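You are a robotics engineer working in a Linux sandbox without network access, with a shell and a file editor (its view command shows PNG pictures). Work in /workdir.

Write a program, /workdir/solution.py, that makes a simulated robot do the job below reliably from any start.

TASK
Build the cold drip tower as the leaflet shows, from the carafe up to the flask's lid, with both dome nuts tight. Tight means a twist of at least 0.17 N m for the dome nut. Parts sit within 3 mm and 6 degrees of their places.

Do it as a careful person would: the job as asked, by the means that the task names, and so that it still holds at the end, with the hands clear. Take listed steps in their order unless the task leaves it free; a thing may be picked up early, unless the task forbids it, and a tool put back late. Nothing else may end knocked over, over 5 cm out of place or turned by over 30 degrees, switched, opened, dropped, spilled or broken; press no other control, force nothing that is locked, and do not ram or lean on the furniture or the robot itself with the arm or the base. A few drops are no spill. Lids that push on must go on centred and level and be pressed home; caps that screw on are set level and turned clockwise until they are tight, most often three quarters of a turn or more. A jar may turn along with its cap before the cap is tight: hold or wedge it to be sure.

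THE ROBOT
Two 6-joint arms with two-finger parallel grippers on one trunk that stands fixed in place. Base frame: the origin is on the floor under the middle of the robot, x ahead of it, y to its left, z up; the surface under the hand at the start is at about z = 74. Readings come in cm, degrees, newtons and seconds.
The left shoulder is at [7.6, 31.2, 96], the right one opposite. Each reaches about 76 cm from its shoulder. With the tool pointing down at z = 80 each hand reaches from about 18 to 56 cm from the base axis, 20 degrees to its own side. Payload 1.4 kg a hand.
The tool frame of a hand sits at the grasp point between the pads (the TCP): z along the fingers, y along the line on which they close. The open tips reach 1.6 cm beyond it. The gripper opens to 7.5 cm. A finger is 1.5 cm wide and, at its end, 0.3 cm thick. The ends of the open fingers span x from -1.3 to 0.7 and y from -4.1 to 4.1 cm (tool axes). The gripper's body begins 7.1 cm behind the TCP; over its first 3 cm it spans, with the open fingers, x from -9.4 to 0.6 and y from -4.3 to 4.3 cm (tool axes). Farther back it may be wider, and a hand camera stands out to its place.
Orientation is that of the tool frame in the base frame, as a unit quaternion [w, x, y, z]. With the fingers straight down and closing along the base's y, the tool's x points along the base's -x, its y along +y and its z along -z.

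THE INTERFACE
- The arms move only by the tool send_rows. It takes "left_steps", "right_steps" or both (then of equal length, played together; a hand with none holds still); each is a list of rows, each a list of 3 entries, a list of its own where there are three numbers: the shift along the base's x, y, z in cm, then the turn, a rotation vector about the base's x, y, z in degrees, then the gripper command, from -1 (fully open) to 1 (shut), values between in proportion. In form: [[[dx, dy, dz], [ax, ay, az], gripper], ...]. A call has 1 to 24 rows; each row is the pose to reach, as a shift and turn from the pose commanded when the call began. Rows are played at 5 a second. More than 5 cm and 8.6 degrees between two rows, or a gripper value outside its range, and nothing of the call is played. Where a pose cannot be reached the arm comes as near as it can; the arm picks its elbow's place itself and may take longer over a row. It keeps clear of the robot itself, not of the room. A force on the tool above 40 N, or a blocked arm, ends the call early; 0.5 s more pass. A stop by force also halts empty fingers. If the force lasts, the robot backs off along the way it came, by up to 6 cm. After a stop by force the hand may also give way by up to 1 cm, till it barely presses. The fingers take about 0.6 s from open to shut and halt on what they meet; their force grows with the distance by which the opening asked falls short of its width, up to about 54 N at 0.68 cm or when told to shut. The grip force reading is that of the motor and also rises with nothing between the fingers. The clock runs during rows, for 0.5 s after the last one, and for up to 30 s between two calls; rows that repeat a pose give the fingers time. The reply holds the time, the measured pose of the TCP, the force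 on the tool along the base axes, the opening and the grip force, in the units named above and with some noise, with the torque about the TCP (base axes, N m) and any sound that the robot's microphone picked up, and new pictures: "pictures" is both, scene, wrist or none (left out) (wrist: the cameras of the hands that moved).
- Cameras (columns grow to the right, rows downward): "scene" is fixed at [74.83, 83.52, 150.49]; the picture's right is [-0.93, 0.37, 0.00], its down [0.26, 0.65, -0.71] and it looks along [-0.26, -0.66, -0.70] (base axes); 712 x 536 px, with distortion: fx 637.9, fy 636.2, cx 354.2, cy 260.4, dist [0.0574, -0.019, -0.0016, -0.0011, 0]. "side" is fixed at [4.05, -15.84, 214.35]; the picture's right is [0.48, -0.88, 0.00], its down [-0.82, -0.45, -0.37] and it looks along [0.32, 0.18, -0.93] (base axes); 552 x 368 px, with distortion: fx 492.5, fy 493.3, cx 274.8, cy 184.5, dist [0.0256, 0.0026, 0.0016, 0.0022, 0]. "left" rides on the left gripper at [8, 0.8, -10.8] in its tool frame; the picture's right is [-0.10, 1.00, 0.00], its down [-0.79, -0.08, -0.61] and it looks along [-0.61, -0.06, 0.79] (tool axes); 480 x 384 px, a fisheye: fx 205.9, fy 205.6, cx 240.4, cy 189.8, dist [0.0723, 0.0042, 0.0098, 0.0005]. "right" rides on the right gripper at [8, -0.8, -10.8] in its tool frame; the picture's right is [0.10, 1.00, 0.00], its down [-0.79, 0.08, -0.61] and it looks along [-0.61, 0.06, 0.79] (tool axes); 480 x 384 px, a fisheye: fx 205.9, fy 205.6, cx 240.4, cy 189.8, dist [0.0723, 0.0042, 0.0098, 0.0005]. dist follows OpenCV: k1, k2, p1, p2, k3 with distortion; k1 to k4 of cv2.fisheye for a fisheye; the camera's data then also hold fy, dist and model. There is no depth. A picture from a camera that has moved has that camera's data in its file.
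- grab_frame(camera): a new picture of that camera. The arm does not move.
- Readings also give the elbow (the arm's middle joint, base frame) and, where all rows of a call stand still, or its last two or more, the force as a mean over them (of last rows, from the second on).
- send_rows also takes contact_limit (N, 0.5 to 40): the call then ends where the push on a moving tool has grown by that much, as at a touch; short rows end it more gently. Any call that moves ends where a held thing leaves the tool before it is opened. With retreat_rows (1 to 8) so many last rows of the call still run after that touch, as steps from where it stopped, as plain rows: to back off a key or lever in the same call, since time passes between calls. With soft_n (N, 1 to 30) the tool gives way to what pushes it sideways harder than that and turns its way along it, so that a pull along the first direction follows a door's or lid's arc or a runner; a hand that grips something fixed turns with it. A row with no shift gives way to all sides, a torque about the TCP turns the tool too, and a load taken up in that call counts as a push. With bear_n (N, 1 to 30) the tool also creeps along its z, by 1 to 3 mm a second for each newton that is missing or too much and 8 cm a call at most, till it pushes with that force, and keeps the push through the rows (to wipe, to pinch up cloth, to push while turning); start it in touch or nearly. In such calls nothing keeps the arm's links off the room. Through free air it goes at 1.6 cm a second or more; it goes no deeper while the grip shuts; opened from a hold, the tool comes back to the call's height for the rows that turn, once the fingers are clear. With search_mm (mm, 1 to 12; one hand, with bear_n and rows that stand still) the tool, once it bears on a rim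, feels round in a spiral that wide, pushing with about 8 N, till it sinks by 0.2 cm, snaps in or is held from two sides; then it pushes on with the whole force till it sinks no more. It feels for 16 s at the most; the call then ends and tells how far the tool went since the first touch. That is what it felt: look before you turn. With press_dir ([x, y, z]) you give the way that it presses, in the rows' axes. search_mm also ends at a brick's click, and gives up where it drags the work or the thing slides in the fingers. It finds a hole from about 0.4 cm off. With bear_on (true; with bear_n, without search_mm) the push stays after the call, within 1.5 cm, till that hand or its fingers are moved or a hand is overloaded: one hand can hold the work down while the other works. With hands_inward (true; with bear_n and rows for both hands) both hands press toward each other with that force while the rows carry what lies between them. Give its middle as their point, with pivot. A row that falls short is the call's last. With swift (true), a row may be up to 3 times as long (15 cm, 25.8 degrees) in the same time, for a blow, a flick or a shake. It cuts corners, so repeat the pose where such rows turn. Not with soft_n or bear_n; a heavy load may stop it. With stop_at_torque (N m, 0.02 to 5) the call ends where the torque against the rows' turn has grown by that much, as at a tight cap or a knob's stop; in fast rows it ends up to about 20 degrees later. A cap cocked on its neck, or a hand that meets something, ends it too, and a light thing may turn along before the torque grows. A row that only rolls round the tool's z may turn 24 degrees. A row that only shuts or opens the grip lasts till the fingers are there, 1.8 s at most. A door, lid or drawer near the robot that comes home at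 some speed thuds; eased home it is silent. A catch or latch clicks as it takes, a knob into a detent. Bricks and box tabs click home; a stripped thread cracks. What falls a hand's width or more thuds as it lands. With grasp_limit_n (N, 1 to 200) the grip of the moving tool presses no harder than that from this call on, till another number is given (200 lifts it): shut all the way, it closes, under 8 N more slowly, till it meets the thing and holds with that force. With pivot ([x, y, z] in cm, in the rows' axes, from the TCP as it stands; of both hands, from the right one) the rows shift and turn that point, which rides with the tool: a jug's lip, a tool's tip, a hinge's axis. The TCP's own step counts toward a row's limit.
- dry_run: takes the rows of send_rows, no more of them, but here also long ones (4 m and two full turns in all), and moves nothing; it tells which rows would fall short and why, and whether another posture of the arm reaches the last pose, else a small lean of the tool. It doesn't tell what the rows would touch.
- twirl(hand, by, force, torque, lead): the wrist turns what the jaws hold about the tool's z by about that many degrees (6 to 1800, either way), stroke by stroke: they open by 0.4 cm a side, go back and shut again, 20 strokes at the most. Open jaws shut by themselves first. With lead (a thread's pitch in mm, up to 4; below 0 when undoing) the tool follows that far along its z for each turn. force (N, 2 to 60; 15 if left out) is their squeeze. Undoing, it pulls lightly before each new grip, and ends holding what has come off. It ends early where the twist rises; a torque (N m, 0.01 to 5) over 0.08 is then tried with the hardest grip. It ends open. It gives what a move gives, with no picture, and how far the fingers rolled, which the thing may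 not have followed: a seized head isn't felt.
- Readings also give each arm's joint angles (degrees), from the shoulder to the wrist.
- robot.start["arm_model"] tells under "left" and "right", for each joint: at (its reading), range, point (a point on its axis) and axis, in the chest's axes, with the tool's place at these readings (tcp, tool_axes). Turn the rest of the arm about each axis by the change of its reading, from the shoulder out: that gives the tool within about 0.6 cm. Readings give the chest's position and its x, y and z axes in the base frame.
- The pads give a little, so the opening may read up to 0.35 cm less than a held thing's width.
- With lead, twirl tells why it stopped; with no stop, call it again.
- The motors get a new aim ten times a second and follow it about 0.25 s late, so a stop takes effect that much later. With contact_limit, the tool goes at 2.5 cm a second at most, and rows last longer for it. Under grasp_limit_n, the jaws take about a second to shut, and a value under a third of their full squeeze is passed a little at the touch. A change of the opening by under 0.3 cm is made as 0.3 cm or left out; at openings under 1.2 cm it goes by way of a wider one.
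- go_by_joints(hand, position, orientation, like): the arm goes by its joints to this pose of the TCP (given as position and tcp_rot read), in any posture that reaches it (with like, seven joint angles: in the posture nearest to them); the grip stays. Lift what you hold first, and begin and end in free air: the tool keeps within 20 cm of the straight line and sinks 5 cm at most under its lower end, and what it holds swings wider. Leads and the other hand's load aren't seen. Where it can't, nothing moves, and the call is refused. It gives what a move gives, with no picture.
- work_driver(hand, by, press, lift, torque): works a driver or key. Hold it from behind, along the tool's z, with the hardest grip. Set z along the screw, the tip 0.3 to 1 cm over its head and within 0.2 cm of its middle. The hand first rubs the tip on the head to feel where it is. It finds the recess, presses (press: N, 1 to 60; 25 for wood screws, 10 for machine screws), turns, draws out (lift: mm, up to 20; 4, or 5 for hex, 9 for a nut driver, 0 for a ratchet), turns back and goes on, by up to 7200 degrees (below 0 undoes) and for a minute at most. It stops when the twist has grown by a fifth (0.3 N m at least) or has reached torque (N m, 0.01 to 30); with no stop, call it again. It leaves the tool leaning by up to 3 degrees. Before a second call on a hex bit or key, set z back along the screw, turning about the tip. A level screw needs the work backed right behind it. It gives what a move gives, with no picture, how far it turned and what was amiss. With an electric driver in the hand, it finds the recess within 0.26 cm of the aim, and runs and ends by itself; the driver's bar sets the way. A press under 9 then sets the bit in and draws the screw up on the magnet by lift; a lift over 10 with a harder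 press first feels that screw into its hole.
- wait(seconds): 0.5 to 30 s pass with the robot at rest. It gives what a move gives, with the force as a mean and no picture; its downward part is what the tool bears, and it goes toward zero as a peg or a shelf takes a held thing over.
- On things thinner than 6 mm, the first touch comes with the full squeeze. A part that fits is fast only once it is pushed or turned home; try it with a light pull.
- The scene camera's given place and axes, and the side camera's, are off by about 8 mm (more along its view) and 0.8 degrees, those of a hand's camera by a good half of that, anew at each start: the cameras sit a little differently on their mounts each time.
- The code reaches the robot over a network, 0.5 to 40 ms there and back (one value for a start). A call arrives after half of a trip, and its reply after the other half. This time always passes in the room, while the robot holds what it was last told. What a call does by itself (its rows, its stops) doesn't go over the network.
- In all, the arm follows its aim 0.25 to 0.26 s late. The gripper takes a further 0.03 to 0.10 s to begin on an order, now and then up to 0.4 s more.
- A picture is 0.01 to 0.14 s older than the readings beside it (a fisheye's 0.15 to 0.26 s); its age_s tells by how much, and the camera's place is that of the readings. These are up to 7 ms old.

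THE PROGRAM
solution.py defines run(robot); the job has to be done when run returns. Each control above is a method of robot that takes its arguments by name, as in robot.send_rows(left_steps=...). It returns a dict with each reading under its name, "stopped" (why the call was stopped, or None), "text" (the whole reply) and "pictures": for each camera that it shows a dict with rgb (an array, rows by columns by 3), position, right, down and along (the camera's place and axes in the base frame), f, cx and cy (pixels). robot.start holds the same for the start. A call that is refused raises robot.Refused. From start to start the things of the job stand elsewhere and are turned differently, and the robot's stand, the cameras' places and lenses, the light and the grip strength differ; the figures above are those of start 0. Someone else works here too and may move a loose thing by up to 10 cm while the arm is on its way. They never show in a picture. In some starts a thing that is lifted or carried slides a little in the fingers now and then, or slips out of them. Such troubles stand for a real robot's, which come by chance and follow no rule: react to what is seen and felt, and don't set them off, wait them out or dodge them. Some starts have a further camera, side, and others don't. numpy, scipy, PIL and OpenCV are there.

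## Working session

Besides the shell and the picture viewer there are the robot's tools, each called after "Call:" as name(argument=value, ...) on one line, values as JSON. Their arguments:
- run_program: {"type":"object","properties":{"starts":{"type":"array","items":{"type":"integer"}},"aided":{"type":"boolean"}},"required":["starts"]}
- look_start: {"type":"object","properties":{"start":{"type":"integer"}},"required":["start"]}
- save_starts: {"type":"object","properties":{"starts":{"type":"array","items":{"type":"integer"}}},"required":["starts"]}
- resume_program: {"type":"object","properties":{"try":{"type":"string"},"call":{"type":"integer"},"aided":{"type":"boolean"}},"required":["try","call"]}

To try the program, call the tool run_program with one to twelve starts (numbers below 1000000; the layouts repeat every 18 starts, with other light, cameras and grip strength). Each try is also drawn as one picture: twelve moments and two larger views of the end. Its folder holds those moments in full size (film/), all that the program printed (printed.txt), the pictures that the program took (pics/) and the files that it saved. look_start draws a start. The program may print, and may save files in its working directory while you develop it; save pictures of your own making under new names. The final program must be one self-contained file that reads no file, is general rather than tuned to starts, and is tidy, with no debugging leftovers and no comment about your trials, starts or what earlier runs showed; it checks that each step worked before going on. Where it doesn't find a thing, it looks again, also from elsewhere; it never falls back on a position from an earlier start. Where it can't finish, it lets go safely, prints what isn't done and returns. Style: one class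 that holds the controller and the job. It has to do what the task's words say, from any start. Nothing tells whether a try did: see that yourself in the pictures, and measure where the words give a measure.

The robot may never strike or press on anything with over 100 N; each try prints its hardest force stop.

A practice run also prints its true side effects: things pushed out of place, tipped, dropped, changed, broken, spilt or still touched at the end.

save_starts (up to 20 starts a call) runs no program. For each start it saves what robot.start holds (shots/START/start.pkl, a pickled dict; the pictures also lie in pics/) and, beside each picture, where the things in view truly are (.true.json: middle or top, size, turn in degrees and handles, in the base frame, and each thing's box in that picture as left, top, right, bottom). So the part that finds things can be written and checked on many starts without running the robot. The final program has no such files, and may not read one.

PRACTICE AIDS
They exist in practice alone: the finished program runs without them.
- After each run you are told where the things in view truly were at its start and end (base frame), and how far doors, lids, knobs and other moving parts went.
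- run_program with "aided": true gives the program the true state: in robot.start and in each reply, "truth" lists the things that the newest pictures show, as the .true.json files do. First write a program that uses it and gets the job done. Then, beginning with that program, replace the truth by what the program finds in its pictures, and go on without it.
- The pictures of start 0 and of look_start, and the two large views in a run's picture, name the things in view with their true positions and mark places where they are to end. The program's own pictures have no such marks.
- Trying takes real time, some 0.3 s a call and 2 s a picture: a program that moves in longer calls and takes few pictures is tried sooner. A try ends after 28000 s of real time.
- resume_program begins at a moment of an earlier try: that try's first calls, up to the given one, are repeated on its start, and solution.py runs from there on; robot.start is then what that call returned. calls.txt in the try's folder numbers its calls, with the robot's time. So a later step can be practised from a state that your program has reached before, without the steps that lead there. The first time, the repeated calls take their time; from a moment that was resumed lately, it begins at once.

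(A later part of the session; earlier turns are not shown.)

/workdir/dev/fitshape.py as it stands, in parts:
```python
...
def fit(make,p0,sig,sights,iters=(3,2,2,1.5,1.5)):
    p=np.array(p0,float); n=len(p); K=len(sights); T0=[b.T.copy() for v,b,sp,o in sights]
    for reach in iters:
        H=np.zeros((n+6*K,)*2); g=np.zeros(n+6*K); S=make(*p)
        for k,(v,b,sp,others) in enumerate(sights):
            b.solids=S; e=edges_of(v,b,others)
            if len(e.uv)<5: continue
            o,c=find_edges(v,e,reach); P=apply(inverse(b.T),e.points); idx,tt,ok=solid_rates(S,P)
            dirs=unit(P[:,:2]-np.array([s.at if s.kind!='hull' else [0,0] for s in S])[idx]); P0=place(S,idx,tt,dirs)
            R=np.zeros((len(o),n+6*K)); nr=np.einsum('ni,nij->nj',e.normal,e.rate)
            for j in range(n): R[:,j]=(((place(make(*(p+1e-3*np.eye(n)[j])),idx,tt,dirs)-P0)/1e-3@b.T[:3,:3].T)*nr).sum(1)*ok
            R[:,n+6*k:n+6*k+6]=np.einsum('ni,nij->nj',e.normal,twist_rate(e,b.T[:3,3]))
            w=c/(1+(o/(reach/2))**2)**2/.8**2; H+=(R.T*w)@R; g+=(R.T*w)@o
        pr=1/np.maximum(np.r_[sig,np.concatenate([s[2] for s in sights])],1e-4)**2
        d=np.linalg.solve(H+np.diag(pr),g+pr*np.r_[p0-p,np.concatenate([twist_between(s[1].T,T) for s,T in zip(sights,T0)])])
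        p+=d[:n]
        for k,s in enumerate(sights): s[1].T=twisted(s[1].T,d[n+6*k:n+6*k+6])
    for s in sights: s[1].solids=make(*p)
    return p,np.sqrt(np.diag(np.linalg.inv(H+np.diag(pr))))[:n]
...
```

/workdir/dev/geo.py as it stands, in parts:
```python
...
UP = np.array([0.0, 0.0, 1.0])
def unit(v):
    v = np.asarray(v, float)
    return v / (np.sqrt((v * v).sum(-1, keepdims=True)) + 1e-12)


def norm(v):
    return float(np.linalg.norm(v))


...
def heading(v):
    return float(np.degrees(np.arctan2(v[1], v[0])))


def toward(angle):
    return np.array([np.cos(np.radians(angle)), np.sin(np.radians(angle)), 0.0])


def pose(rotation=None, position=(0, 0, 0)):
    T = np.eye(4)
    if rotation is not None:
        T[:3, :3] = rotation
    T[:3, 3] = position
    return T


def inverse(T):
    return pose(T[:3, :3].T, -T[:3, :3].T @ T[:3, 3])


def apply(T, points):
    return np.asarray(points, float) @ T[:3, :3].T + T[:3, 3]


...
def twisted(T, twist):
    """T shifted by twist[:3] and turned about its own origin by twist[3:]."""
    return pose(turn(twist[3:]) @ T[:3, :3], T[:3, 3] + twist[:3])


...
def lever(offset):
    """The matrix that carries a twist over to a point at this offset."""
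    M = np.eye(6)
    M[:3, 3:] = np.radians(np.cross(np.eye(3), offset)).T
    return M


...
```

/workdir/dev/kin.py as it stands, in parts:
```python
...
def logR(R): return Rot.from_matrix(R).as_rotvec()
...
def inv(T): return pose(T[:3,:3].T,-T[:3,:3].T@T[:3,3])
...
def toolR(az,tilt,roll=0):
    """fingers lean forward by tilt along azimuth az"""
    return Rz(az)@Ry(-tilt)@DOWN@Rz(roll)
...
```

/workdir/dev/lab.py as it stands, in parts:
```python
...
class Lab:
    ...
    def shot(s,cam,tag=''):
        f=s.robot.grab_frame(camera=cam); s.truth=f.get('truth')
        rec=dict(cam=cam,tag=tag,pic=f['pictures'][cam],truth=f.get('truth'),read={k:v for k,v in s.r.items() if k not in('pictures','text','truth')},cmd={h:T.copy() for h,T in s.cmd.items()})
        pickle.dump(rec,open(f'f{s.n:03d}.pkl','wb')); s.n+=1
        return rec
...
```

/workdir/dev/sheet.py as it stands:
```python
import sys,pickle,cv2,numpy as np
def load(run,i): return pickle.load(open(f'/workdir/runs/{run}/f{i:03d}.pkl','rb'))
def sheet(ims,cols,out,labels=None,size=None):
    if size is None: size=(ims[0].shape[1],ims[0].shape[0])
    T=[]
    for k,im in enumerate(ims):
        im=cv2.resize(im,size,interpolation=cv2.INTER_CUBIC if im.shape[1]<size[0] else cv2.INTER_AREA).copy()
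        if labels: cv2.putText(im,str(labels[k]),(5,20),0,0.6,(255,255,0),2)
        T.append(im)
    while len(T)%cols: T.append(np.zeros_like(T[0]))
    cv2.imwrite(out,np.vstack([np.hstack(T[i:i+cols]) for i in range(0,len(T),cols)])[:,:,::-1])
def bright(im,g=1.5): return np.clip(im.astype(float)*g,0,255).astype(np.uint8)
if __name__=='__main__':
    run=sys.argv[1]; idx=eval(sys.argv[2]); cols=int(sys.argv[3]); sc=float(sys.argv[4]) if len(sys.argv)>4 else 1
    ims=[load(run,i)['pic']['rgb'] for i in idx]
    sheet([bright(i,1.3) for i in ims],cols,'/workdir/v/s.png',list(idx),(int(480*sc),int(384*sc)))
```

```bash
cd /workdir/dev; mkdir -p old; cp vision.py shapes.py dv.py old/; cat > shapes.py <<'E'
from geo import *

# ---------------------------------------------------------------- shapes

# Each material's chroma (log red/green, log blue/green, against the table's), its spread, and its range of log brightness.
COLOURS = {k: (0, 0, 9, 9, 0, 9) for k in 'walnut brass steel white red beech blue maroon brown glass tray'.split()}
COLOURS['black'] = (0, 0, 9, 9, 0, 3.9)
TABLE = 74.0
TRAY_FLOOR = 0.4
ROD_SPAN, ROD_TOP, SLEEVE_TOP, BASE_TOP = 7.8, 27.6, 13.6, 2.0
RODS = ((-ROD_SPAN, 0), (ROD_SPAN, 0))


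def cone(r0, z0, r1, z1, colour, at=(0, 0), kind='cone', spacing=1.0):
    return Record(kind=kind, r0=r0, z0=z0, r1=r1, z1=z1, at=np.array(at, float), colour=colour, spacing=spacing,
                  opaque=kind != 'bore' and colour != 'glass', middle=np.array([*at, (z0 + z1) / 2]))


def bore(r, z, colour, at=(0, 0)):
    return cone(r, z, r, z, colour, at, kind='bore')


def band(r, z0, z1, colour):
    return cone(r, z0, r, z1, colour, kind='band')


def lathe(colour, *profile):
    """Stacked cones from (radius, height) points."""
    return [cone(*a, *b, colour) for a, b in zip(profile, profile[1:]) if b[1] > a[1]]


def hull(corners, colour=None, lines=(), opaque=True, spacing=1.0):
    corners = np.array(list(corners), float)
    planes = ConvexHull(corners).equations
    planes = planes[np.unique(planes.round(4), axis=0, return_index=True)[1]]
    return Record(kind='hull', corners=corners, planes=planes, colour=colour, lines=lines, opaque=opaque, spacing=spacing,
                  middle=corners.mean(0))


def box(xs, ys, zs, opaque=True):
    return hull(itertools.product(xs, ys, zs), opaque=opaque)


def slab(hx, hy, corner, z0, z1, colour, opaque=True, spacing=1.5):
    arcs = np.radians(np.arange(4)[:, None] * 90 + (np.linspace(0, 90, 4) if corner else np.zeros(1)))
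    signs = np.array([[1, 1], [-1, 1], [-1, -1], [1, -1]])[:, None]
    outline = (signs * [hx - corner, hy - corner] + corner * np.stack([np.cos(arcs), np.sin(arcs)], -1)).reshape(-1, 2)
    low, high = (np.c_[outline, np.full(len(outline), z)] for z in (z0, z1))
    lines = [(ring[i - 1], ring[i]) for ring in (low, high) for i in range(len(outline))] + list(zip(low, high))
    return hull(np.vstack([low, high]), colour, lines, opaque, spacing)


def solid_balls(solid):
    """Balls (x, y, z, radius) that stand for a solid when clearances are measured."""
    if solid.kind == 'hull':
        low, high = solid.corners.min(0), solid.corners.max(0)
        axes = [np.linspace(a, b, 2 + int((b - a) / (1.2 * solid.spacing))) for a, b in zip(low, high)]
        points = np.array(list(itertools.product(*axes)))
        depth = (points @ solid.planes[:, :3].T + solid.planes[:, 3]).max(1)
        points = np.vstack([solid.corners, points[np.abs(depth) < 0.5]])
        return np.c_[points, np.full(len(points), 0.05)]
    balls = []
    for t in np.linspace(0, 1, 2 + int((solid.z1 - solid.z0) / 0.9)):
        r, z = solid.r0 + t * (solid.r1 - solid.r0), solid.z0 + t * (solid.z1 - solid.z0)
        if r < 0.85:
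            balls.append([*solid.at, z, r])
        else:
            balls += [[*(solid.at + r * toward(a)[:2]), z, 0.05] for a in np.linspace(0, 360, int(6 * r) + 2)[1:]]
    return np.array(balls)


def shape(solids):
    balls = np.vstack([solid_balls(s) for s in solids])
    low, high = (balls[:, :3] - balls[:, 3:] * [1, 1, 0]).min(0), (balls[:, :3] + balls[:, 3:] * [1, 1, 0]).max(0)
    is_round = all(s.kind != 'hull' for s in solids)
    outer = slab(high[0], high[1], high[0] - 0.01 if is_round else 0, low[2], high[2], None)
    return Record(solids=solids, balls=balls, middle=(low + high) / 2, size=norm(high - low) / 2, radius=high[0],
                  height=high[2], round=is_round, outer=outer)


SHAPES = dict(
    base=shape([slab(11, 6.5, 0, 0.2, BASE_TOP, 'walnut', spacing=2)] + [s for at in RODS for s in (
        cone(0.8, BASE_TOP, 0.8, SLEEVE_TOP, 'brass', at, spacing=2),
        cone(0.39, SLEEVE_TOP, 0.39, ROD_TOP - 0.3, 'steel', at, spacing=2))]),
    shelf=shape([slab(9.5, 2.9, 1.2, 0, 1.2, 'walnut'), bore(2.1, 1.2, 'walnut')] + [bore(0.5, 1.2, 'walnut', at) for at in RODS]),
    tray=shape([slab(13.55, 15.15, 1.5, 0, 0.8, 'tray', opaque=False, spacing=3)]),
    carafe=shape(lathe('glass', (2.92, 0), (2.92, 5.7), (2.11, 7.55)) + [band(2.13, 7.55, 8.56, 'brown')]),
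    beaker=shape(lathe('glass', (1.9, 0), (1.9, 1.2), (2.8, 1.2), (2.8, 6.18)) + [band(2.82, 6.18, 7.19, 'maroon')]),
    flask=shape(lathe('glass', (1.13, 0), (1.13, 2.75), (2.89, 2.75), (2.89, 8.51)) + [band(2.91, 8.51, 9.5, 'blue')]),
    collar=shape(lathe('white', (1.55, 0), (1.55, 0.87), (2.5, 0.87), (2.5, 2.18)) + [bore(2.19, 2.18, 'white')]),
    dish=shape(lathe('steel', (2.3, 0), (2.3, 0.65), (2.9, 0.65), (2.9, 1.7)) + [bore(2.13, 1.7, 'steel')]),
    filter=shape(lathe('steel', (2.37, 0), (2.37, 0.57), (0.3, 0.57), (0.3, 3.2), (0.69, 3.2), (0.69, 4.52), (0.54, 4.68))),
    seal=shape(lathe('red', (1.76, 0), (1.76, 1.46), (2.21, 1.46), (2.21, 2.25)) + [bore(1.21, 2.25, 'red')]),
    lid=shape(lathe('beech', (2.45, 0), (2.45, 0.65), (2.94, 0.65), (2.94, 1.34), (2.83, 1.5), (0.78, 1.5), (0.78, 2.88), (0.58, 3.08))),
    valve=shape(lathe('brass', (0.1, 0), (0.72, 1.45), (1.97, 1.45), (1.97, 2.17), (2.48, 2.17), (2.48, 4)) + [bore(1.84, 4, 'brass')]),
    nut=shape(lathe('brass', (1.2, 0), (1.2, 1.15), (1.04, 1.72), (0.85, 2.02), (0.33, 2.37))),
    spacer=shape(lathe('brass', (0.79, 0), (0.79, 10.5))))


@lru_cache(maxsize=None)
def hand_shape(side, gap):
    """The gripper and its camera in the tool's frame."""
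    solids = []
    for sign in (-1, 1):
        tip = [(x, y, 1.62) for x in (0.65, -0.4) for y in (0, 0.3)]
        neck = [(0.65, 0, -1.13), (0.65, 0.78, -1.13), (-2.95, 0, -1.13), (-2.95, 0.6, -1.13)]
        root = list(itertools.product((0.75, -6.2), (0, 2.65), (-4.7, -5.6)))
        horn = list(itertools.product((0.75, -9.4), (0, 2.65), (-4.7, -5.6))) + [(0.75, 0, -7.2), (-9.4, 0, -7.2)]
        solids += [hull((np.array(corners) + [0, gap / 2, 0]) * [1, sign, 1]) for corners in (tip + neck, neck + root, horn)]
    y = 0.8 if side == 'left' else -0.8
    solids += [box((-9.4, 0.8), (-3.2, 3.2), (-7.2, -5.3)), box((-9.4, 0.8), (-4.9, 4.9), (-8.8, -6.9)),
               box((-7.5, -1.3), (-3.1, 3.1), (-16, -8.8)), box((-1.3, 8), (-1.3, 1.3), (-11.5, -10.3), opaque=False),
               box((6.5, 9.5), (y - 1.2, y + 1.2), (-12.3, -9.3), opaque=False)]
    return shape(solids)


def finger_outline(gap):
    """Points on the fingers' outline as their own camera sees it, with tangents, outward directions and colours."""
    lines = (((0.63, 0.29, 1.52), (0.64, 0.75, -1.13), 12, 1), ((0.64, 0.75, -1.13), (0.65, 1.62, -3.2), 14, 1),
             ((-1.01, -0.01, 1.03), (-4.75, 0.2, -3.24), 20, -1))
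    rows = []
    for sign, (a, b, count, outward) in itertools.product((-1, 1), lines):
        a, b = ((np.array(p) + [0, gap / 2, 0]) * [1, sign, 1] for p in (a, b))
        rows += [(a + (k + 0.5) / count * (b - a), unit(b - a), [0, sign * outward, 0], COLOURS['black'], 1) for k in range(count)]
    return [np.array(column, float) for column in zip(*rows)]


def body(name, T):
    return Record(name=name, T=np.array(T), shape=SHAPES[name])


def middle_of(thing):
    return apply(thing.T, thing.shape.middle)
E
cat > vision.py <<'E'
from geo import *
from shapes import *

# ---------------------------------------------------------------- pictures

EDGE_NOISE, EDGE_BIAS, EDGES_THAT_COUNT = 0.7, 0.2, 50


def camera_pose(picture):
    u, _, vt = np.linalg.svd(np.array([picture['right'], picture['down'], picture['along']], float).T)
    return pose(u @ vt, picture['position'])


def make_view(picture, eye, cast):
    """A hand camera's picture with its log brightness and chroma; eye is the camera's pose."""
    rgb = picture['rgb'].astype(np.float32)
    log = np.log(cv2.GaussianBlur(rgb, (0, 0), 0.7) + 6)
    tone = np.dstack([np.log(rgb.mean(2) + 12), log[..., 0] - log[..., 1] - cast[0], log[..., 2] - log[..., 1] - cast[1]])
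    return Record(rgb=rgb, tone=tone.astype(np.float32), eye=eye, f=np.array([picture['f'], picture['fy']]),
                  c=np.array([picture['cx'], picture['cy']]), k=np.asarray(picture['dist'], float))


def pixels(view, points):
    q = (points - view.eye[:3, 3]) @ view.eye[:3, :3]
    r = np.hypot(q[..., 0], q[..., 1]) + 1e-9
    t = np.arctan2(r, q[..., 2])
    bent = t * np.polyval(np.r_[view.k[::-1], 1.0], t * t)
    return q[..., :2] * (bent / r)[..., None] * view.f + view.c


def sample(image, uv):
    uv = np.asarray(uv, np.float32)
    return cv2.remap(image, uv[..., 0], uv[..., 1], cv2.INTER_LINEAR, borderMode=cv2.BORDER_REPLICATE)


def in_picture(view, uv, border=3):
    u, v = uv[..., 0], uv[..., 1]
    height, width = view.rgb.shape[:2]
    inside = (u > border) & (u < width - 1 - border) & (v > border) & (v < height - 1 - border)
    return inside & (np.hypot(u - view.c[0], v - view.c[1]) < 1.12 * view.f[0])


def crosses(solid, eye, ends):
    """Which of the segments from the eye to the ends pass through a solid."""
    ray = ends - eye
    if solid.kind == 'hull':
        rate, depth = ray @ solid.planes[:, :3].T, solid.planes[:, :3] @ eye + solid.planes[:, 3]
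        t = -depth / np.where(np.abs(rate) < 1e-9, 1e-9, rate)
        entering = rate < -1e-9
        return np.maximum(np.where(entering, t, 0).max(1), 0) < np.minimum(np.where(entering, 1, t).min(1), 1)
    dz = np.where(np.abs(ray[:, 2]) < 1e-9, 1e-9, ray[:, 2])
    ta, tb = (solid.z0 - eye[2]) / dz, (solid.z1 - eye[2]) / dz
    lo, hi = np.maximum(np.minimum(ta, tb), 0), np.minimum(np.maximum(ta, tb), 1)
    slope = (solid.r1 - solid.r0) / (solid.z1 - solid.z0)
    r, dr, e = solid.r0 + slope * (eye[2] - solid.z0), slope * dz, eye[:2] - solid.at
    a, b, c = (ray[:, :2] ** 2).sum(1) - dr * dr, ray[:, :2] @ e - r * dr, e @ e - r * r
    a = np.where(np.abs(a) < 1e-9, 1e-9, a)
    if solid.kind == 'band':
        root = np.sqrt(np.maximum(b * b - a * c, 0))
        t = np.stack([-b - root, -b + root]) / a
        return (root > 0) & ((t > lo) & (t < hi)).any(0)
    t = np.stack([lo, hi, np.clip(-b / a, lo, np.maximum(lo, hi))])
    return (lo < hi) & ((a * t * t + 2 * b * t + c).min(0) < 0)


def hidden(eye, points, things):
    """Which of the points the things hide from the eye."""
    rays = unit(points - eye)
    ends, blocked = points - 0.12 * rays, np.zeros(len(points), bool)
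    for thing in things:
        offset = middle_of(thing) - eye
        along = np.clip(rays @ offset, 0, np.linalg.norm(points - eye, axis=1))
        if not (np.linalg.norm(offset - along[:, None] * rays, axis=1) < thing.shape.size).any():
            continue
        back = inverse(thing.T)
        local_eye, local_ends = apply(back, eye), apply(back, ends)
        for solid in thing.shape.solids:
            if solid.opaque:
                blocked |= crosses(solid, local_eye, local_ends)
    return blocked


def solid_edges(solid, eye, step):
    """Candidate edges of a solid in its own frame: points, tangents, points within the material, and which are creases."""
    out = []

    def ring(r, z, within, crease):
        count = int(np.clip(2 * np.pi * r / step, 12, 72))
        a = (np.arange(count) + 0.5) * 2 * np.pi / count + np.arctan2(*(eye[:2] - solid.at)[::-1])
        radial, centre = np.stack([np.cos(a), np.sin(a), 0 * a], 1), np.append(solid.at, 0)
        tangents = radial[:, [1, 0, 2]] * [-1, 1, 0]
        out.append((centre + z * UP + r * radial, tangents, centre + within[1] * UP + within[0] * radial, crease))

    def line(a, b, within):
        count = int(np.clip(round(norm(b - a) / step), 1, 40))
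        points = a + np.outer((np.arange(count) + 0.5) / count, b - a)
        out.append((points, np.tile(unit(b - a), (count, 1)), np.tile(within, (count, 1)), False))

    if solid.kind == 'hull':
        for a, b in solid.lines:
            line(a, b, solid.middle)
    elif solid.kind == 'bore':
        ring(solid.r0, solid.z0, (solid.r0 + 0.2, solid.z0), True)
    else:
        for r, z in ((solid.r0, solid.z0), (solid.r1, solid.z1)):
            ring(r, z, (r if solid.kind == 'band' else 0, solid.middle[2]), solid.kind == 'band')
        e = eye[:2] - solid.at
        cosine = (solid.r0 + (solid.r1 - solid.r0) * (eye[2] - solid.z0) / (solid.z1 - solid.z0)) / (norm(e) + 1e-9)
        if abs(cosine) < 0.95:
            for sign in (-1, 1):
                radial = toward(heading(e) + sign * np.degrees(np.arccos(cosine)))
                line(np.append(solid.at, solid.z0) + solid.r0 * radial, np.append(solid.at, solid.z1) + solid.r1 * radial, solid.middle)
    points, tangents, within = (np.vstack([o[i] for o in out]) for i in range(3))
    return points, tangents, within, np.concatenate([np.full(len(o[0]), o[3]) for o in out])


def outline_of(view, thing, spacing=3.0):
    """A thing's contours and creases in its own frame, with tangents, outward directions, colours and weights."""
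    eye = apply(inverse(thing.T), view.eye[:3, 3])
    found = []
    for solid in thing.shape.solids:
        step = spacing * solid.spacing * max(norm(solid.middle - eye), 8.0) / view.f[0]
        points, tangents, within, crease = solid_edges(solid, eye, step)
        outward = unit(np.cross(points - eye, tangents))
        outward *= np.where(((within - points) * outward).sum(1) > 0, -1, 1)[:, None]
        beside = eye + 3 * (points - eye + outward * np.linalg.norm(points - eye, axis=1)[:, None] * 0.5 / view.f[0])
        keep = np.ones(len(points), bool)
        for other in thing.shape.solids:
            if other.kind in ('cone', 'hull') and other.colour == solid.colour:
                keep &= ~crosses(other, eye, beside)
        keep |= crease
        found.append((points[keep], tangents[keep], outward[keep], np.tile(COLOURS[solid.colour], (keep.sum(), 1)),
                      np.full(keep.sum(), 0.2 if solid.colour == 'glass' else 1.0)))
    return [np.concatenate(column) for column in zip(*found)]


def project(view, T, outline):
    """An outline at pose T as edges in the picture, with their normals and their motion per cm."""
    points, tangents, outward = apply(T, outline[0]), outline[1] @ T[:3, :3].T, outline[2] @ T[:3, :3].T
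    uv = pixels(view, points)
    rate = (pixels(view, points[:, None] + 0.01 * np.eye(3)) - uv[:, None]).transpose(0, 2, 1) * 100
    normal = unit(np.einsum('nij,nj->ni', rate, tangents)[:, ::-1] * [1, -1])
    normal *= np.sign(np.einsum('ni,nij,nj->n', normal, rate, outward))[:, None]
    return Record(points=points, uv=uv, normal=normal, rate=rate, colours=outline[3], weights=outline[4])


def seen_outline(view, thing, others, spacing=3.0):
    outline = outline_of(view, thing, spacing)
    points = apply(thing.T, outline[0])
    keep = in_picture(view, pixels(view, points))
    keep[keep] = ~hidden(view.eye[:3, 3], points[keep], [thing, *others])
    return [column[keep] for column in outline]


def twist_rate(edges, origin):
    """How the edges move in the picture per unit of twist about the origin."""
    return np.concatenate([edges.rate, np.radians(np.cross((edges.points - origin)[:, None, :], edges.rate))], -1)


def likeness(tone, colours):
    """How well tones fit materials."""
    miss = ((tone[..., 1:] - colours[..., :2]) / colours[..., 2:4]) ** 2
    light = np.maximum(np.maximum(colours[..., 4] - tone[..., 0], tone[..., 0] - colours[..., 5]), 0) / 0.3
    return 1 / (1 + (0.25 * (miss[..., 0] + miss[..., 1]) + light * light) ** 2)


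def edge_score(view, uv, normal, colours, reach):
    inner, outer = sample(view.tone, uv - reach * normal), sample(view.tone, uv + reach * normal)
    step = (inner - outer) ** 2
    contrast = step[..., 0] + 5 * (step[..., 1] + step[..., 2])
    return contrast / (contrast + 0.04) * (0.15 + 0.85 * likeness(inner, colours)) * (1 - 0.4 * likeness(outer, colours))


def search(view, edges, rate, count=1500):
    """The mix of the rate's columns, each about one at the most, that lays the edges best on the picture."""
    pick = np.linspace(0, len(edges.uv) - 1, min(len(edges.uv), 140)).astype(int)
    uv, normal, colours, weights, rate = (a[pick].astype(np.float32) for a in (edges.uv, edges.normal, edges.colours, edges.weights, rate))
    width = float(np.sqrt((rate ** 2).sum((1, 2)).mean()))
    random = np.random.default_rng(0)
    best = np.zeros((1, 6), np.float32)
    for scale, keep in ((1.15, 30), (0.4, 12), (0.16, 5), (0.06, 1)):
        trials = np.repeat(best, count // len(best), 0)
        trials = np.vstack([best, trials + scale * random.standard_normal(trials.shape)]).astype(np.float32)
        moved = uv + (trials @ rate.reshape(-1, 6).T).reshape(len(trials), -1, 2)
        score = edge_score(view, moved, normal, colours, float(np.clip(0.25 * width * scale, 1.3, 3.5)))
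        score = (score * in_picture(view, moved)) @ weights / weights.sum() - 0.003 * (trials ** 2).sum(1)
        best = trials[np.argsort(-score)[:keep]]
        count = max(count // 2, 200)
        if width * scale < 1.5:
            break
    return best[0]


def find_edges(view, edges, reach):
    """How far along its normal the picture shows each edge, and how clearly."""
    steps = np.arange(-reach - 1, reach + 1.01, 0.5)
    line = edges.uv[:, None] + steps[:, None] * edges.normal[:, None]
    side = edges.normal[:, None, ::-1] * [0.8, -0.8]
    profile = (sample(view.rgb, line - side) + sample(view.rgb, line) + sample(view.rgb, line + side)) / 3
    slope = profile[:, 2:] - profile[:, :-2]
    grey = slope.mean(2, keepdims=True)
    slope = np.sqrt(grey[..., 0] ** 2 + 4 * ((slope - grey) ** 2).mean(2))
    strength = slope / (0.5 * profile[:, 1:-1].mean(2) + 25)
    middle = steps[2:-2]
    peak = (slope[:, 1:-1] >= slope[:, :-2]) & (slope[:, 1:-1] > slope[:, 2:])
    fits = 0.3 + 0.7 * likeness(sample(view.tone, line[:, 2:-2] - 1.5 * edges.normal[:, None]), edges.colours[:, None])
    clear = strength[:, 1:-1] ** 2 / (strength[:, 1:-1] ** 2 + 0.01) * fits * peak
    index = np.argmax(clear * np.exp(-0.5 * (middle / (0.8 * reach)) ** 2), 1)
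    rows = np.arange(len(index))
    a, b, c = (slope[rows, index + i] for i in range(3))
    return middle[index] + 0.25 * np.clip((a - c) / np.minimum(a - 2 * b + c, -1e-6), -1, 1), clear[rows, index]


def fit(view, start, covariance, outline_at):
    """Lays an outline on the picture, beginning at a pose whose twist has this covariance.

    Gives the pose, the share of the edges that were found, and the picture's evidence on the twist in information form;
    None where too little of the outline is in view."""
    outline = outline_at(start)
    if outline[4].sum() < 10:
        return None
    covariance = covariance + 1e-8 * np.eye(6)
    root = np.linalg.cholesky(covariance)
    edges = project(view, start, outline)
    twist = root @ search(view, edges, twist_rate(edges, start[:3, 3]) @ root)
    prior = np.zeros((7, 7))
    prior[:6, :6], prior[6, 6] = np.linalg.inv(covariance), EDGE_BIAS ** -2
    estimate = np.append(twist, 0.0)
    for reach, renew in ((3, True), (2.5, False), (2, True), (1.5, False)):
        T = twisted(start, estimate[:6])
        outline = outline_at(T) if renew else outline
        if outline[4].sum() < 10:
            return None
        edges = project(view, T, outline)
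        offset, clear = find_edges(view, edges, reach)
        rows = np.c_[np.einsum('ni,nij->nj', edges.normal, twist_rate(edges, T[:3, 3])), np.ones(len(offset))]
        offset = offset + rows[:, :6] @ estimate[:6]
        for width in (reach, reach / 2, max(reach / 3, 0.7)):
            weight = clear * np.sqrt(edges.weights) / (1 + ((offset - rows @ estimate) / width) ** 2) ** 2
            weight *= min(1.0, EDGES_THAT_COUNT / (weight.sum() + 1e-9)) / EDGE_NOISE ** 2
            information, evidence = (rows.T * weight) @ rows, (rows.T * weight) @ offset
            estimate = np.linalg.solve(information + prior, evidence)
    found = (np.abs(offset - rows @ estimate) < 0.8) * np.minimum(clear / 0.4, 1)
    link = information[:6, 6] / (information[6, 6] + prior[6, 6])
    return Record(T=twisted(start, estimate[:6]), share=float(found @ edges.weights / edges.weights.sum()), count=edges.weights.sum(),
                  information=information[:6, :6] - np.outer(link, information[6, :6]), evidence=evidence[:6] - link * evidence[6])


def fit_thing(view, thing, covariance, others):
    return fit(view, thing.T, covariance, lambda T: seen_outline(view, Record(T=T, shape=thing.shape), others))


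def fit_mount(view, mount, gap):
    """Where the camera truly sits on the hand, from the outline of the fingers."""
    spread = lever(-mount[:3, 3]) @ np.diag([0.4, 0.4, 0.45, 0.3, 0.3, 0.3])
    result = fit(Record(**{**vars(view), 'eye': mount}), np.eye(4), spread @ spread.T, lambda T: finger_outline(gap))
    return inverse(result.T) @ mount, result.share
E
cat > /workdir/solution.py <<'E'
import sys; sys.path.insert(0,'/workdir/dev')
from lab import *
def run(robot):
    L=Lab(robot); H=('left','right')
    def both(T):
        P={h:[] for h in H}
        for h in H:
            A=L.cmd[h]
            for B in T[h]: P[h]+=L.line(A,B,3.,7.); A=B
        n=max(len(p) for p in P.values())+1; rows={}
        for h in H:
            C=L.cmd[h]; P[h]+=[P[h][-1]]*(n-len(P[h])); L.cmd[h]=P[h][-1]
            rows[h+'_steps']=[[(X[:3,3]-C[:3,3]).tolist(),np.degrees(logR(X[:3,:3]@C[:3,:3].T)).tolist(),-1] for X in P[h]]
        L.r=robot.send_rows(**rows)
        if L.r['stopped']: print(L.r['stopped'])
        for h in H: L.shot(h)
    S={h:L.cmd[h] for h in H}
    both({h:[pose(S[h][:3,:3],S[h][:3,3]+[0,0,2]),pose(toolR(0,25),[*S[h][:2,3],106]),pose(toolR(-12*s,25),[35,y,106])] for h,s,y in(('left',1,28),('right',-1,-18))})
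    both({h:[pose(toolR(-5*s,10),[26,y,105])] for h,s,y in(('left',1,32),('right',-1,-20))})
    tr=sum((pickle.load(open(f'f{i:03d}.pkl','rb'))['truth'] for i in range(4)),[])
    pl=np.array(L.thing('stem filter',truth=tr)['centre']); pr=np.array(L.thing('drip valve',truth=tr)['centre'])
    both({'left':[pose(toolR(0,20),[pl[0],pl[1],104]),pose(toolR(0,20),[pl[0]+2,pl[1],92])],'right':[pose(toolR(0,20),[pr[0]+5,pr[1],104]),pose(toolR(0,20),[pr[0]+7,pr[1],92])]})
E
```

```text
(no output)
```

Call:
run_program(starts=[18,19,20,21,22,23,24,25,26], aided=true)

```text
start 18: the program ran to its end; ended at 3 s after 9 calls; force stops 0; side effects: none; picture: runs/009_start18/film.png
truly, at the start (base frame, cm): drip tower base middle [52.6, 10.1, 87.8], turned -18.0 degrees; small carafe middle [56.6, 52.0, 78.7], turned -83.0 degrees; drip collar middle [48.2, 51.8, 75.5], turned 81.0 degrees; tower shelf middle [60.3, -12.4, 76.1], turned 69.0 degrees; tower shelf middle [49.7, -18.9, 76.2], turned -89.0 degrees; spacer tube middle [42.2, -9.0, 79.6], turned -89.0 degrees; spacer tube middle [42.7, -29.0, 79.6], turned -89.0 degrees; grounds beaker middle [57.6, 43.6, 78.0], turned -83.0 degrees; stem filter middle [48.2, 42.4, 76.7], turned -83.0 degrees; spreader dish middle [49.2, 34.0, 75.2], turned -83.0 degrees; drip valve middle [41.0, -19.1, 76.4], turned -89.0 degrees; flask seal middle [38.2, 45.8, 75.5], turned -83.0 degrees; water flask middle [58.6, 35.1, 79.1], turned -83.0 degrees; flask lid middle [39.3, 36.8, 75.9], turned -83.0 degrees; dome nut middle [36.6, -11.7, 75.6], turned 91.0 degrees; dome nut middle [37.0, -26.7, 75.6], turned 91.0 degrees
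truly, at the end (base frame, cm): drip tower base middle [52.6, 10.1, 87.8], turned -18.0 degrees; small carafe middle [56.6, 52.0, 78.7], turned -83.0 degrees; drip collar middle [48.2, 51.8, 75.5], turned 81.0 degrees; tower shelf middle [60.3, -12.4, 76.1], turned 69.0 degrees; tower shelf middle [49.7, -18.9, 76.2], turned -89.0 degrees; spacer tube middle [42.2, -9.0, 79.6], turned -89.0 degrees; spacer tube middle [42.7, -29.0, 79.6], turned -89.0 degrees; grounds beaker middle [57.6, 43.6, 78.0], turned -83.0 degrees; stem filter middle [48.2, 42.4, 76.7], turned -83.0 degrees; spreader dish middle [49.2, 34.0, 75.2], turned -83.0 degrees; drip valve middle [41.0, -19.1, 76.4], turned -89.0 degrees; flask seal middle [38.2, 45.8, 75.5], turned -83.0 degrees; water flask middle [58.6, 35.1, 79.1], turned -83.0 degrees; flask lid middle [39.3, 36.8, 75.9], turned -83.0 degrees; dome nut middle [36.6, -11.7, 75.6], turned 91.0 degrees; dome nut middle [37.0, -26.7, 75.6], turned 91.0 degrees

start 19: the program ran to its end; ended at 8 s after 9 calls; force stops 0; side effects: none; picture: runs/009_start19/film.png
truly, at the start (base frame, cm): drip tower base middle [44.9, 5.9, 87.8], turned -33.0 degrees; small carafe middle [52.7, 45.9, 78.7], turned -94.0 degrees; drip collar middle [43.2, 46.5, 75.5], turned -94.0 degrees; tower shelf middle [57.0, -20.7, 76.1], turned -80.0 degrees; tower shelf middle [46.1, -24.1, 76.2], turned -91.0 degrees; spacer tube middle [39.0, -14.0, 79.6], turned -91.0 degrees; spacer tube middle [38.8, -34.0, 79.6], turned -91.0 degrees; grounds beaker middle [52.1, 37.4, 78.0], turned -94.0 degrees; stem filter middle [45.0, 39.1, 76.7], turned -112.0 degrees; spreader dish middle [42.1, 29.5, 75.2], turned -94.0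 degrees; drip valve middle [37.4, -24.0, 76.4], turned -91.0 degrees; flask seal middle [33.5, 43.1, 75.5], turned -94.0 degrees; water flask middle [51.6, 29.0, 79.1], turned -94.0 degrees; flask lid middle [32.9, 34.1, 75.9], turned -94.0 degrees; dome nut middle [33.3, -16.4, 75.6], turned 89.0 degrees; dome nut middle [33.2, -31.4, 75.6], turned 89.0 degrees
truly, at the end (base frame, cm): drip tower base middle [44.9, 5.9, 87.8], turned -33.0 degrees; small carafe middle [52.7, 45.9, 78.7], turned -94.0 degrees; drip collar middle [43.2, 46.5, 75.5], turned -94.0 degrees; tower shelf middle [57.0, -20.7, 76.1], turned -80.0 degrees; tower shelf middle [46.1, -24.1, 76.2], turned -91.0 degrees; spacer tube middle [39.0, -14.0, 79.6], turned -91.0 degrees; spacer tube middle [38.8, -34.0, 79.6], turned -91.0 degrees; grounds beaker middle [52.1, 37.4, 78.0], turned -94.0 degrees; stem filter middle [45.0, 39.1, 76.7], turned -112.0 degrees; spreader dish middle [42.1, 29.5, 75.2], turned -94.0 degrees; drip valve middle [37.4, -24.0, 76.4], turned -91.0 degrees; flask seal middle [33.5, 43.1, 75.5], turned -94.0 degrees; water flask middle [51.6, 29.0, 79.1], turned -94.0 degrees; flask lid middle [32.9, 34.1, 75.9], turned -94.0 degrees; dome nut middle [33.3, -16.4, 75.6], turned 89.0 degrees; dome nut middle [33.2, -31.4, 75.6], turned 89.0 degrees

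start 20: the program ran to its end; ended at 7 s after 9 calls; force stops 0; side effects: none; picture: runs/009_start20/film.png
truly, at the start (base frame, cm): drip tower base middle [38.2, 8.0, 87.8], turned -140.0 degrees; small carafe middle [43.7, 44.9, 78.7], turned -95.0 degrees; drip collar middle [34.2, 45.8, 75.5], turned -95.0 degrees; tower shelf middle [48.9, -17.4, 76.1], turned -111.0 degrees; tower shelf middle [35.4, -20.7, 76.2], turned 82.0 degrees; spacer tube middle [29.6, -13.9, 79.6], turned -94.0 degrees; spacer tube middle [28.3, -33.8, 79.6], turned -94.0 degrees; grounds beaker middle [43.0, 36.5, 78.0], turned -95.0 degrees; stem filter middle [32.3, 39.0, 76.7], turned 59.0 degrees; spreader dish middle [32.8, 28.8, 75.2], turned -95.0 degrees; drip valve middle [27.5, -23.7, 76.4], turned -94.0 degrees; flask seal middle [24.4, 42.6, 75.5], turned -95.0 degrees; water flask middle [42.2, 28.0, 79.1], turned -95.0 degrees; flask lid middle [23.6, 33.6, 75.9], turned -95.0 degrees; dome nut middle [23.8, -16.0, 75.6], turned 86.0 degrees; dome nut middle [22.8, -31.0, 75.6], turned 86.0 degrees
truly, at the end (base frame, cm): drip tower base middle [38.2, 8.0, 87.8], turned -140.0 degrees; small carafe middle [43.7, 44.9, 78.7], turned -95.0 degrees; drip collar middle [34.2, 45.8, 75.5], turned -95.0 degrees; tower shelf middle [48.9, -17.4, 76.1], turned -111.0 degrees; tower shelf middle [35.4, -20.7, 76.2], turned 82.0 degrees; spacer tube middle [29.6, -13.9, 79.6], turned -94.0 degrees; spacer tube middle [28.3, -33.8, 79.6], turned -94.0 degrees; grounds beaker middle [43.0, 36.5, 78.0], turned -95.0 degrees; stem filter middle [32.3, 39.0, 76.7], turned 59.0 degrees; spreader dish middle [32.8, 28.8, 75.2], turned -95.0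 degrees; drip valve middle [27.5, -23.7, 76.4], turned -94.0 degrees; flask seal middle [24.4, 42.6, 75.5], turned -95.0 degrees; water flask middle [42.2, 28.0, 79.1], turned -95.0 degrees; flask lid middle [23.6, 33.6, 75.9], turned -95.0 degrees; dome nut middle [23.8, -16.0, 75.6], turned 86.0 degrees; dome nut middle [22.8, -31.0, 75.6], turned 86.0 degrees

start 21: the program ran to its end; ended at 7 s after 9 calls; force stops 0; side effects: none; picture: runs/009_start21/film.png
truly, at the start (base frame, cm): drip tower base middle [62.8, 3.7, 87.8], turned 0.0 degrees; small carafe middle [62.7, 40.1, 78.7], turned -89.0 degrees; drip collar middle [53.2, 39.8, 75.5], turned -89.0 degrees; tower shelf middle [67.8, -36.5, 76.0], turned 93.0 degrees; tower shelf middle [55.2, -29.1, 76.2], turned -90.0 degrees; spacer tube middle [48.0, -19.1, 79.6], turned -90.0 degrees; spacer tube middle [48.0, -39.1, 79.6], turned -90.0 degrees; grounds beaker middle [62.9, 31.6, 78.0], turned -89.0 degrees; stem filter middle [54.1, 30.1, 76.7], turned 95.0 degrees; spreader dish middle [53.6, 22.8, 75.2], turned -89.0 degrees; drip valve middle [46.5, -29.1, 76.4], turned -90.0 degrees; flask seal middle [43.8, 35.6, 75.5], turned -89.0 degrees; water flask middle [63.1, 23.1, 79.1], turned -89.0 degrees; flask lid middle [44.0, 26.6, 75.9], turned -89.0 degrees; dome nut middle [42.3, -21.6, 75.6], turned 90.0 degrees; dome nut middle [42.3, -36.6, 75.6], turned 90.0 degrees
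truly, at the end (base frame, cm): drip tower base middle [62.8, 3.7, 87.8], turned 0.0 degrees; small carafe middle [62.7, 40.1, 78.7], turned -89.0 degrees; drip collar middle [53.2, 39.8, 75.5], turned -89.0 degrees; tower shelf middle [67.8, -36.5, 76.0], turned 93.0 degrees; tower shelf middle [55.2, -29.1, 76.2], turned -90.0 degrees; spacer tube middle [48.0, -19.1, 79.6], turned -90.0 degrees; spacer tube middle [48.0, -39.1, 79.6], turned -90.0 degrees; grounds beaker middle [62.9, 31.6, 78.0], turned -89.0 degrees; stem filter middle [54.1, 30.1, 76.7], turned 95.0 degrees; spreader dish middle [53.6, 22.8, 75.2], turned -89.0 degrees; drip valve middle [46.5, -29.1, 76.4], turned -90.0 degrees; flask seal middle [43.8, 35.6, 75.5], turned -89.0 degrees; water flask middle [63.1, 23.1, 79.1], turned -89.0 degrees; flask lid middle [44.0, 26.6, 75.9], turned -89.0 degrees; dome nut middle [42.3, -21.6, 75.6], turned 90.0 degrees; dome nut middle [42.3, -36.6, 75.6], turned 90.0 degrees

start 22: the program ran to its end; ended at 4 s after 9 calls; force stops 0; side effects: none; picture: runs/009_start22/film.png
truly, at the start (base frame, cm): drip tower base middle [43.0, 4.6, 87.8], turned 84.0 degrees; small carafe middle [46.5, 45.6, 78.7], turned -89.0 degrees; drip collar middle [37.0, 45.5, 75.5], turned -89.0 degrees; tower shelf middle [54.3, -20.3, 75.9], turned 100.0 degrees; tower shelf middle [41.3, -23.1, 76.2], turned -89.0 degrees; spacer tube middle [33.9, -13.3, 79.6], turned -89.0 degrees; spacer tube middle [34.3, -33.3, 79.6], turned -89.0 degrees; grounds beaker middle [46.6, 37.1, 78.0], turned -89.0 degrees; stem filter middle [37.1, 37.0, 76.7], turned -89.0 degrees; spreader dish middle [37.3, 28.5, 75.2], turned -89.0 degrees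; drip valve middle [32.6, -23.3, 76.4], turned -89.0 degrees; flask seal middle [27.6, 41.3, 75.5], turned -89.0 degrees; water flask middle [46.8, 28.6, 79.1], turned -89.0 degrees; flask lid middle [27.7, 32.3, 75.9], turned -89.0 degrees; dome nut middle [28.2, -15.9, 75.6], turned 91.0 degrees; dome nut middle [28.6, -30.9, 75.6], turned 91.0 degrees
truly, at the end (base frame, cm): drip tower base middle [43.0, 4.6, 87.8], turned 84.0 degrees; small carafe middle [46.5, 45.6, 78.7], turned -89.0 degrees; drip collar middle [37.0, 45.5, 75.5], turned -89.0 degrees; tower shelf middle [54.3, -20.3, 75.9], turned 100.0 degrees; tower shelf middle [41.3, -23.1, 76.2], turned -89.0 degrees; spacer tube middle [33.9, -13.3, 79.6], turned -89.0 degrees; spacer tube middle [34.3, -33.3, 79.6], turned -89.0 degrees; grounds beaker middle [46.6, 37.1, 78.0], turned -89.0 degrees; stem filter middle [37.1, 37.0, 76.7], turned -89.0 degrees; spreader dish middle [37.3, 28.5, 75.2], turned -89.0 degrees; drip valve middle [32.6, -23.3, 76.4], turned -89.0 degrees; flask seal middle [27.6, 41.3, 75.5], turned -89.0 degrees; water flask middle [46.8, 28.6, 79.1], turned -89.0 degrees; flask lid middle [27.7, 32.3, 75.9], turned -89.0 degrees; dome nut middle [28.2, -15.9, 75.6], turned 91.0 degrees; dome nut middle [28.6, -30.9, 75.6], turned 91.0 degrees

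start 23: the program ran to its end; ended at 8 s after 9 calls; force stops 0; side effects: none; picture: runs/009_start23/film.png
truly, at the start (base frame, cm): drip tower base middle [38.7, 12.9, 87.8], turned -148.0 degrees; small carafe middle [43.2, 50.1, 78.7], turned -95.0 degrees; drip collar middle [33.8, 51.0, 75.5], turned -95.0 degrees; tower shelf middle [48.0, -14.7, 76.1], turned -73.0 degrees; tower shelf middle [36.8, -18.6, 76.2], turned -87.0 degrees; spacer tube middle [29.1, -9.0, 79.6], turned -87.0 degrees; spacer tube middle [30.1, -28.9, 79.6], turned -87.0 degrees; grounds beaker middle [41.1, 42.5, 78.0], turned -24.0 degrees; stem filter middle [33.0, 42.6, 76.7], turned -95.0 degrees; spreader dish middle [32.2, 34.1, 75.2], turned -95.0 degrees; drip valve middle [28.1, -19.0, 76.4], turned -87.0 degrees; flask seal middle [23.9, 47.9, 75.5], turned -95.0 degrees; water flask middle [41.6, 33.2, 79.1], turned -95.0 degrees; flask lid middle [23.1, 39.0, 75.9], turned -95.0 degrees; dome nut middle [23.5, -11.8, 75.6], turned 93.0 degrees; dome nut middle [24.3, -26.7, 75.6], turned 93.0 degrees
truly, at the end (base frame, cm): drip tower base middle [38.7, 12.9, 87.8], turned -148.0 degrees; small carafe middle [43.2, 50.1, 78.7], turned -95.0 degrees; drip collar middle [33.8, 51.0, 75.5], turned -95.0 degrees; tower shelf middle [48.0, -14.7, 76.1], turned -73.0 degrees; tower shelf middle [36.8, -18.6, 76.2], turned -87.0 degrees; spacer tube middle [29.1, -9.0, 79.6], turned -87.0 degrees; spacer tube middle [30.1, -28.9, 79.6], turned -87.0 degrees; grounds beaker middle [41.1, 42.5, 78.0], turned -24.0 degrees; stem filter middle [33.0, 42.6, 76.7], turned -95.0 degrees; spreader dish middle [32.2, 34.1, 75.2], turned -95.0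 degrees; drip valve middle [28.1, -19.0, 76.4], turned -87.0 degrees; flask seal middle [23.9, 47.9, 75.5], turned -95.0 degrees; water flask middle [41.6, 33.2, 79.1], turned -95.0 degrees; flask lid middle [23.1, 39.0, 75.9], turned -95.0 degrees; dome nut middle [23.5, -11.8, 75.6], turned 93.0 degrees; dome nut middle [24.3, -26.7, 75.6], turned 93.0 degrees

start 24: the program ran to its end; ended at 8 s after 9 calls; force stops 0; side effects: none; picture: runs/009_start24/film.png
truly, at the start (base frame, cm): drip tower base middle [50.1, 11.5, 87.8], turned -142.0 degrees; small carafe middle [57.6, 49.7, 78.7], turned -88.0 degrees; drip collar middle [48.1, 49.3, 75.5], turned -88.0 degrees; tower shelf middle [64.1, -21.1, 76.1], turned -98.0 degrees; tower shelf middle [52.2, -18.9, 76.2], turned -98.0 degrees; spacer tube middle [46.4, -8.0, 79.6], turned -98.0 degrees; spacer tube middle [43.7, -27.8, 79.6], turned -98.0 degrees; grounds beaker middle [57.9, 41.2, 78.0], turned -88.0 degrees; stem filter middle [46.8, 41.1, 76.7], turned 152.0 degrees; spreader dish middle [48.8, 32.3, 75.2], turned -88.0 degrees; drip valve middle [43.6, -17.7, 76.4], turned -98.0 degrees; flask seal middle [38.8, 44.9, 75.5], turned -88.0 degrees; water flask middle [58.3, 32.7, 79.1], turned -88.0 degrees; flask lid middle [39.1, 36.0, 75.9], turned -88.0 degrees; dome nut middle [40.4, -9.7, 75.6], turned 82.0 degrees; dome nut middle [38.4, -24.5, 75.6], turned 82.0 degrees
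truly, at the end (base frame, cm): drip tower base middle [50.1, 11.5, 87.8], turned -142.0 degrees; small carafe middle [57.6, 49.7, 78.7], turned -88.0 degrees; drip collar middle [48.1, 49.3, 75.5], turned -88.0 degrees; tower shelf middle [64.1, -21.1, 76.1], turned -98.0 degrees; tower shelf middle [52.2, -18.9, 76.2], turned -98.0 degrees; spacer tube middle [46.4, -8.0, 79.6], turned -98.0 degrees; spacer tube middle [43.7, -27.8, 79.6], turned -98.0 degrees; grounds beaker middle [57.9, 41.2, 78.0], turned -88.0 degrees; stem filter middle [46.8, 41.1, 76.7], turned 152.0 degrees; spreader dish middle [48.8, 32.3, 75.2], turned -88.0 degrees; drip valve middle [43.6, -17.7, 76.4], turned -98.0 degrees; flask seal middle [38.8, 44.9, 75.5], turned -88.0 degrees; water flask middle [58.3, 32.7, 79.1], turned -88.0 degrees; flask lid middle [39.1, 36.0, 75.9], turned -88.0 degrees; dome nut middle [40.4, -9.7, 75.6], turned 82.0 degrees; dome nut middle [38.4, -24.5, 75.6], turned 82.0 degrees

start 25: the program ran to its end; ended at 7 s after 9 calls; force stops 0; side effects: none; picture: runs/009_start25/film.png
truly, at the start (base frame, cm): drip tower base middle [62.3, 8.3, 87.8], turned 147.0 degrees; small carafe middle [63.8, 44.7, 78.7], turned -90.0 degrees; drip collar middle [54.3, 44.7, 75.5], turned -90.0 degrees; tower shelf middle [69.4, -19.0, 75.9], turned -92.0 degrees; tower shelf middle [56.1, -23.0, 76.2], turned -92.0 degrees; spacer tube middle [49.3, -12.7, 79.6], turned -92.0 degrees; spacer tube middle [48.5, -32.7, 79.6], turned -92.0 degrees; grounds beaker middle [63.8, 36.2, 78.0], turned -90.0 degrees; stem filter middle [52.7, 38.4, 76.7], turned -84.0 degrees; spreader dish middle [54.3, 27.7, 75.2], turned -90.0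 degrees; drip valve middle [47.4, -22.6, 76.4], turned -92.0 degrees; flask seal middle [44.8, 40.7, 75.5], turned -90.0 degrees; water flask middle [63.8, 27.7, 79.1], turned -90.0 degrees; flask lid middle [44.8, 31.7, 75.9], turned -90.0 degrees; dome nut middle [43.5, -15.0, 75.6], turned 88.0 degrees; dome nut middle [42.9, -30.0, 75.6], turned 88.0 degrees
truly, at the end (base frame, cm): drip tower base middle [62.3, 8.3, 87.8], turned 147.0 degrees; small carafe middle [63.8, 44.7, 78.7], turned -90.0 degrees; drip collar middle [54.3, 44.7, 75.5], turned -90.0 degrees; tower shelf middle [69.4, -19.0, 75.9], turned -92.0 degrees; tower shelf middle [56.1, -23.0, 76.2], turned -92.0 degrees; spacer tube middle [49.3, -12.7, 79.6], turned -92.0 degrees; spacer tube middle [48.5, -32.7, 79.6], turned -92.0 degrees; grounds beaker middle [63.8, 36.2, 78.0], turned -90.0 degrees; stem filter middle [52.7, 38.4, 76.7], turned -84.0 degrees; spreader dish middle [54.3, 27.7, 75.2], turned -90.0 degrees; drip valve middle [47.4, -22.6, 76.4], turned -92.0 degrees; flask seal middle [44.8, 40.7, 75.5], turned -90.0 degrees; water flask middle [63.8, 27.7, 79.1], turned -90.0 degrees; flask lid middle [44.8, 31.7, 75.9], turned -90.0 degrees; dome nut middle [43.5, -15.0, 75.6], turned 88.0 degrees; dome nut middle [42.9, -30.0, 75.6], turned 88.0 degrees

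start 26: the program ran to its end; ended at 8 s after 9 calls; force stops 0; side effects: none; picture: runs/009_start26/film.png
truly, at the start (base frame, cm): drip tower base middle [46.7, 6.1, 87.8], turned -109.0 degrees; small carafe middle [47.5, 45.4, 78.7], turned -94.0 degrees; drip collar middle [38.0, 46.1, 75.5], turned -94.0 degrees; tower shelf middle [54.0, -27.9, 75.8], turned 74.0 degrees; tower shelf middle [40.7, -23.4, 76.2], turned -96.0 degrees; spacer tube middle [34.6, -12.7, 79.6], turned -96.0 degrees; spacer tube middle [32.4, -32.5, 79.6], turned -96.0 degrees; grounds beaker middle [46.8, 36.9, 78.0], turned -94.0 degrees; stem filter middle [38.9, 36.8, 76.7], turned 12.0 degrees; spreader dish middle [36.7, 29.2, 75.2], turned -94.0 degrees; drip valve middle [32.0, -22.4, 76.4], turned -96.0 degrees; flask seal middle [28.2, 42.9, 75.5], turned -94.0 degrees; water flask middle [46.2, 28.5, 79.1], turned -94.0 degrees; flask lid middle [27.6, 33.9, 75.9], turned -94.0 degrees; dome nut middle [28.7, -14.5, 75.6], turned 84.0 degrees; dome nut middle [27.0, -29.4, 75.6], turned 84.0 degrees
truly, at the end (base frame, cm): drip tower base middle [46.7, 6.1, 87.8], turned -109.0 degrees; small carafe middle [47.5, 45.4, 78.7], turned -94.0 degrees; drip collar middle [38.0, 46.1, 75.5], turned -94.0 degrees; tower shelf middle [54.0, -27.9, 75.8], turned 74.0 degrees; tower shelf middle [40.7, -23.4, 76.2], turned -96.0 degrees; spacer tube middle [34.6, -12.7, 79.6], turned -96.0 degrees; spacer tube middle [32.4, -32.5, 79.6], turned -96.0 degrees; grounds beaker middle [46.8, 36.9, 78.0], turned -94.0 degrees; stem filter middle [38.9, 36.8, 76.7], turned 12.0 degrees; spreader dish middle [36.7, 29.2, 75.2], turned -94.0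 degrees; drip valve middle [32.0, -22.4, 76.4], turned -96.0 degrees; flask seal middle [28.2, 42.9, 75.5], turned -94.0 degrees; water flask middle [46.2, 28.5, 79.1], turned -94.0 degrees; flask lid middle [27.6, 33.9, 75.9], turned -94.0 degrees; dome nut middle [28.7, -14.5, 75.6], turned 84.0 degrees; dome nut middle [27.0, -29.4, 75.6], turned 84.0 degrees
```

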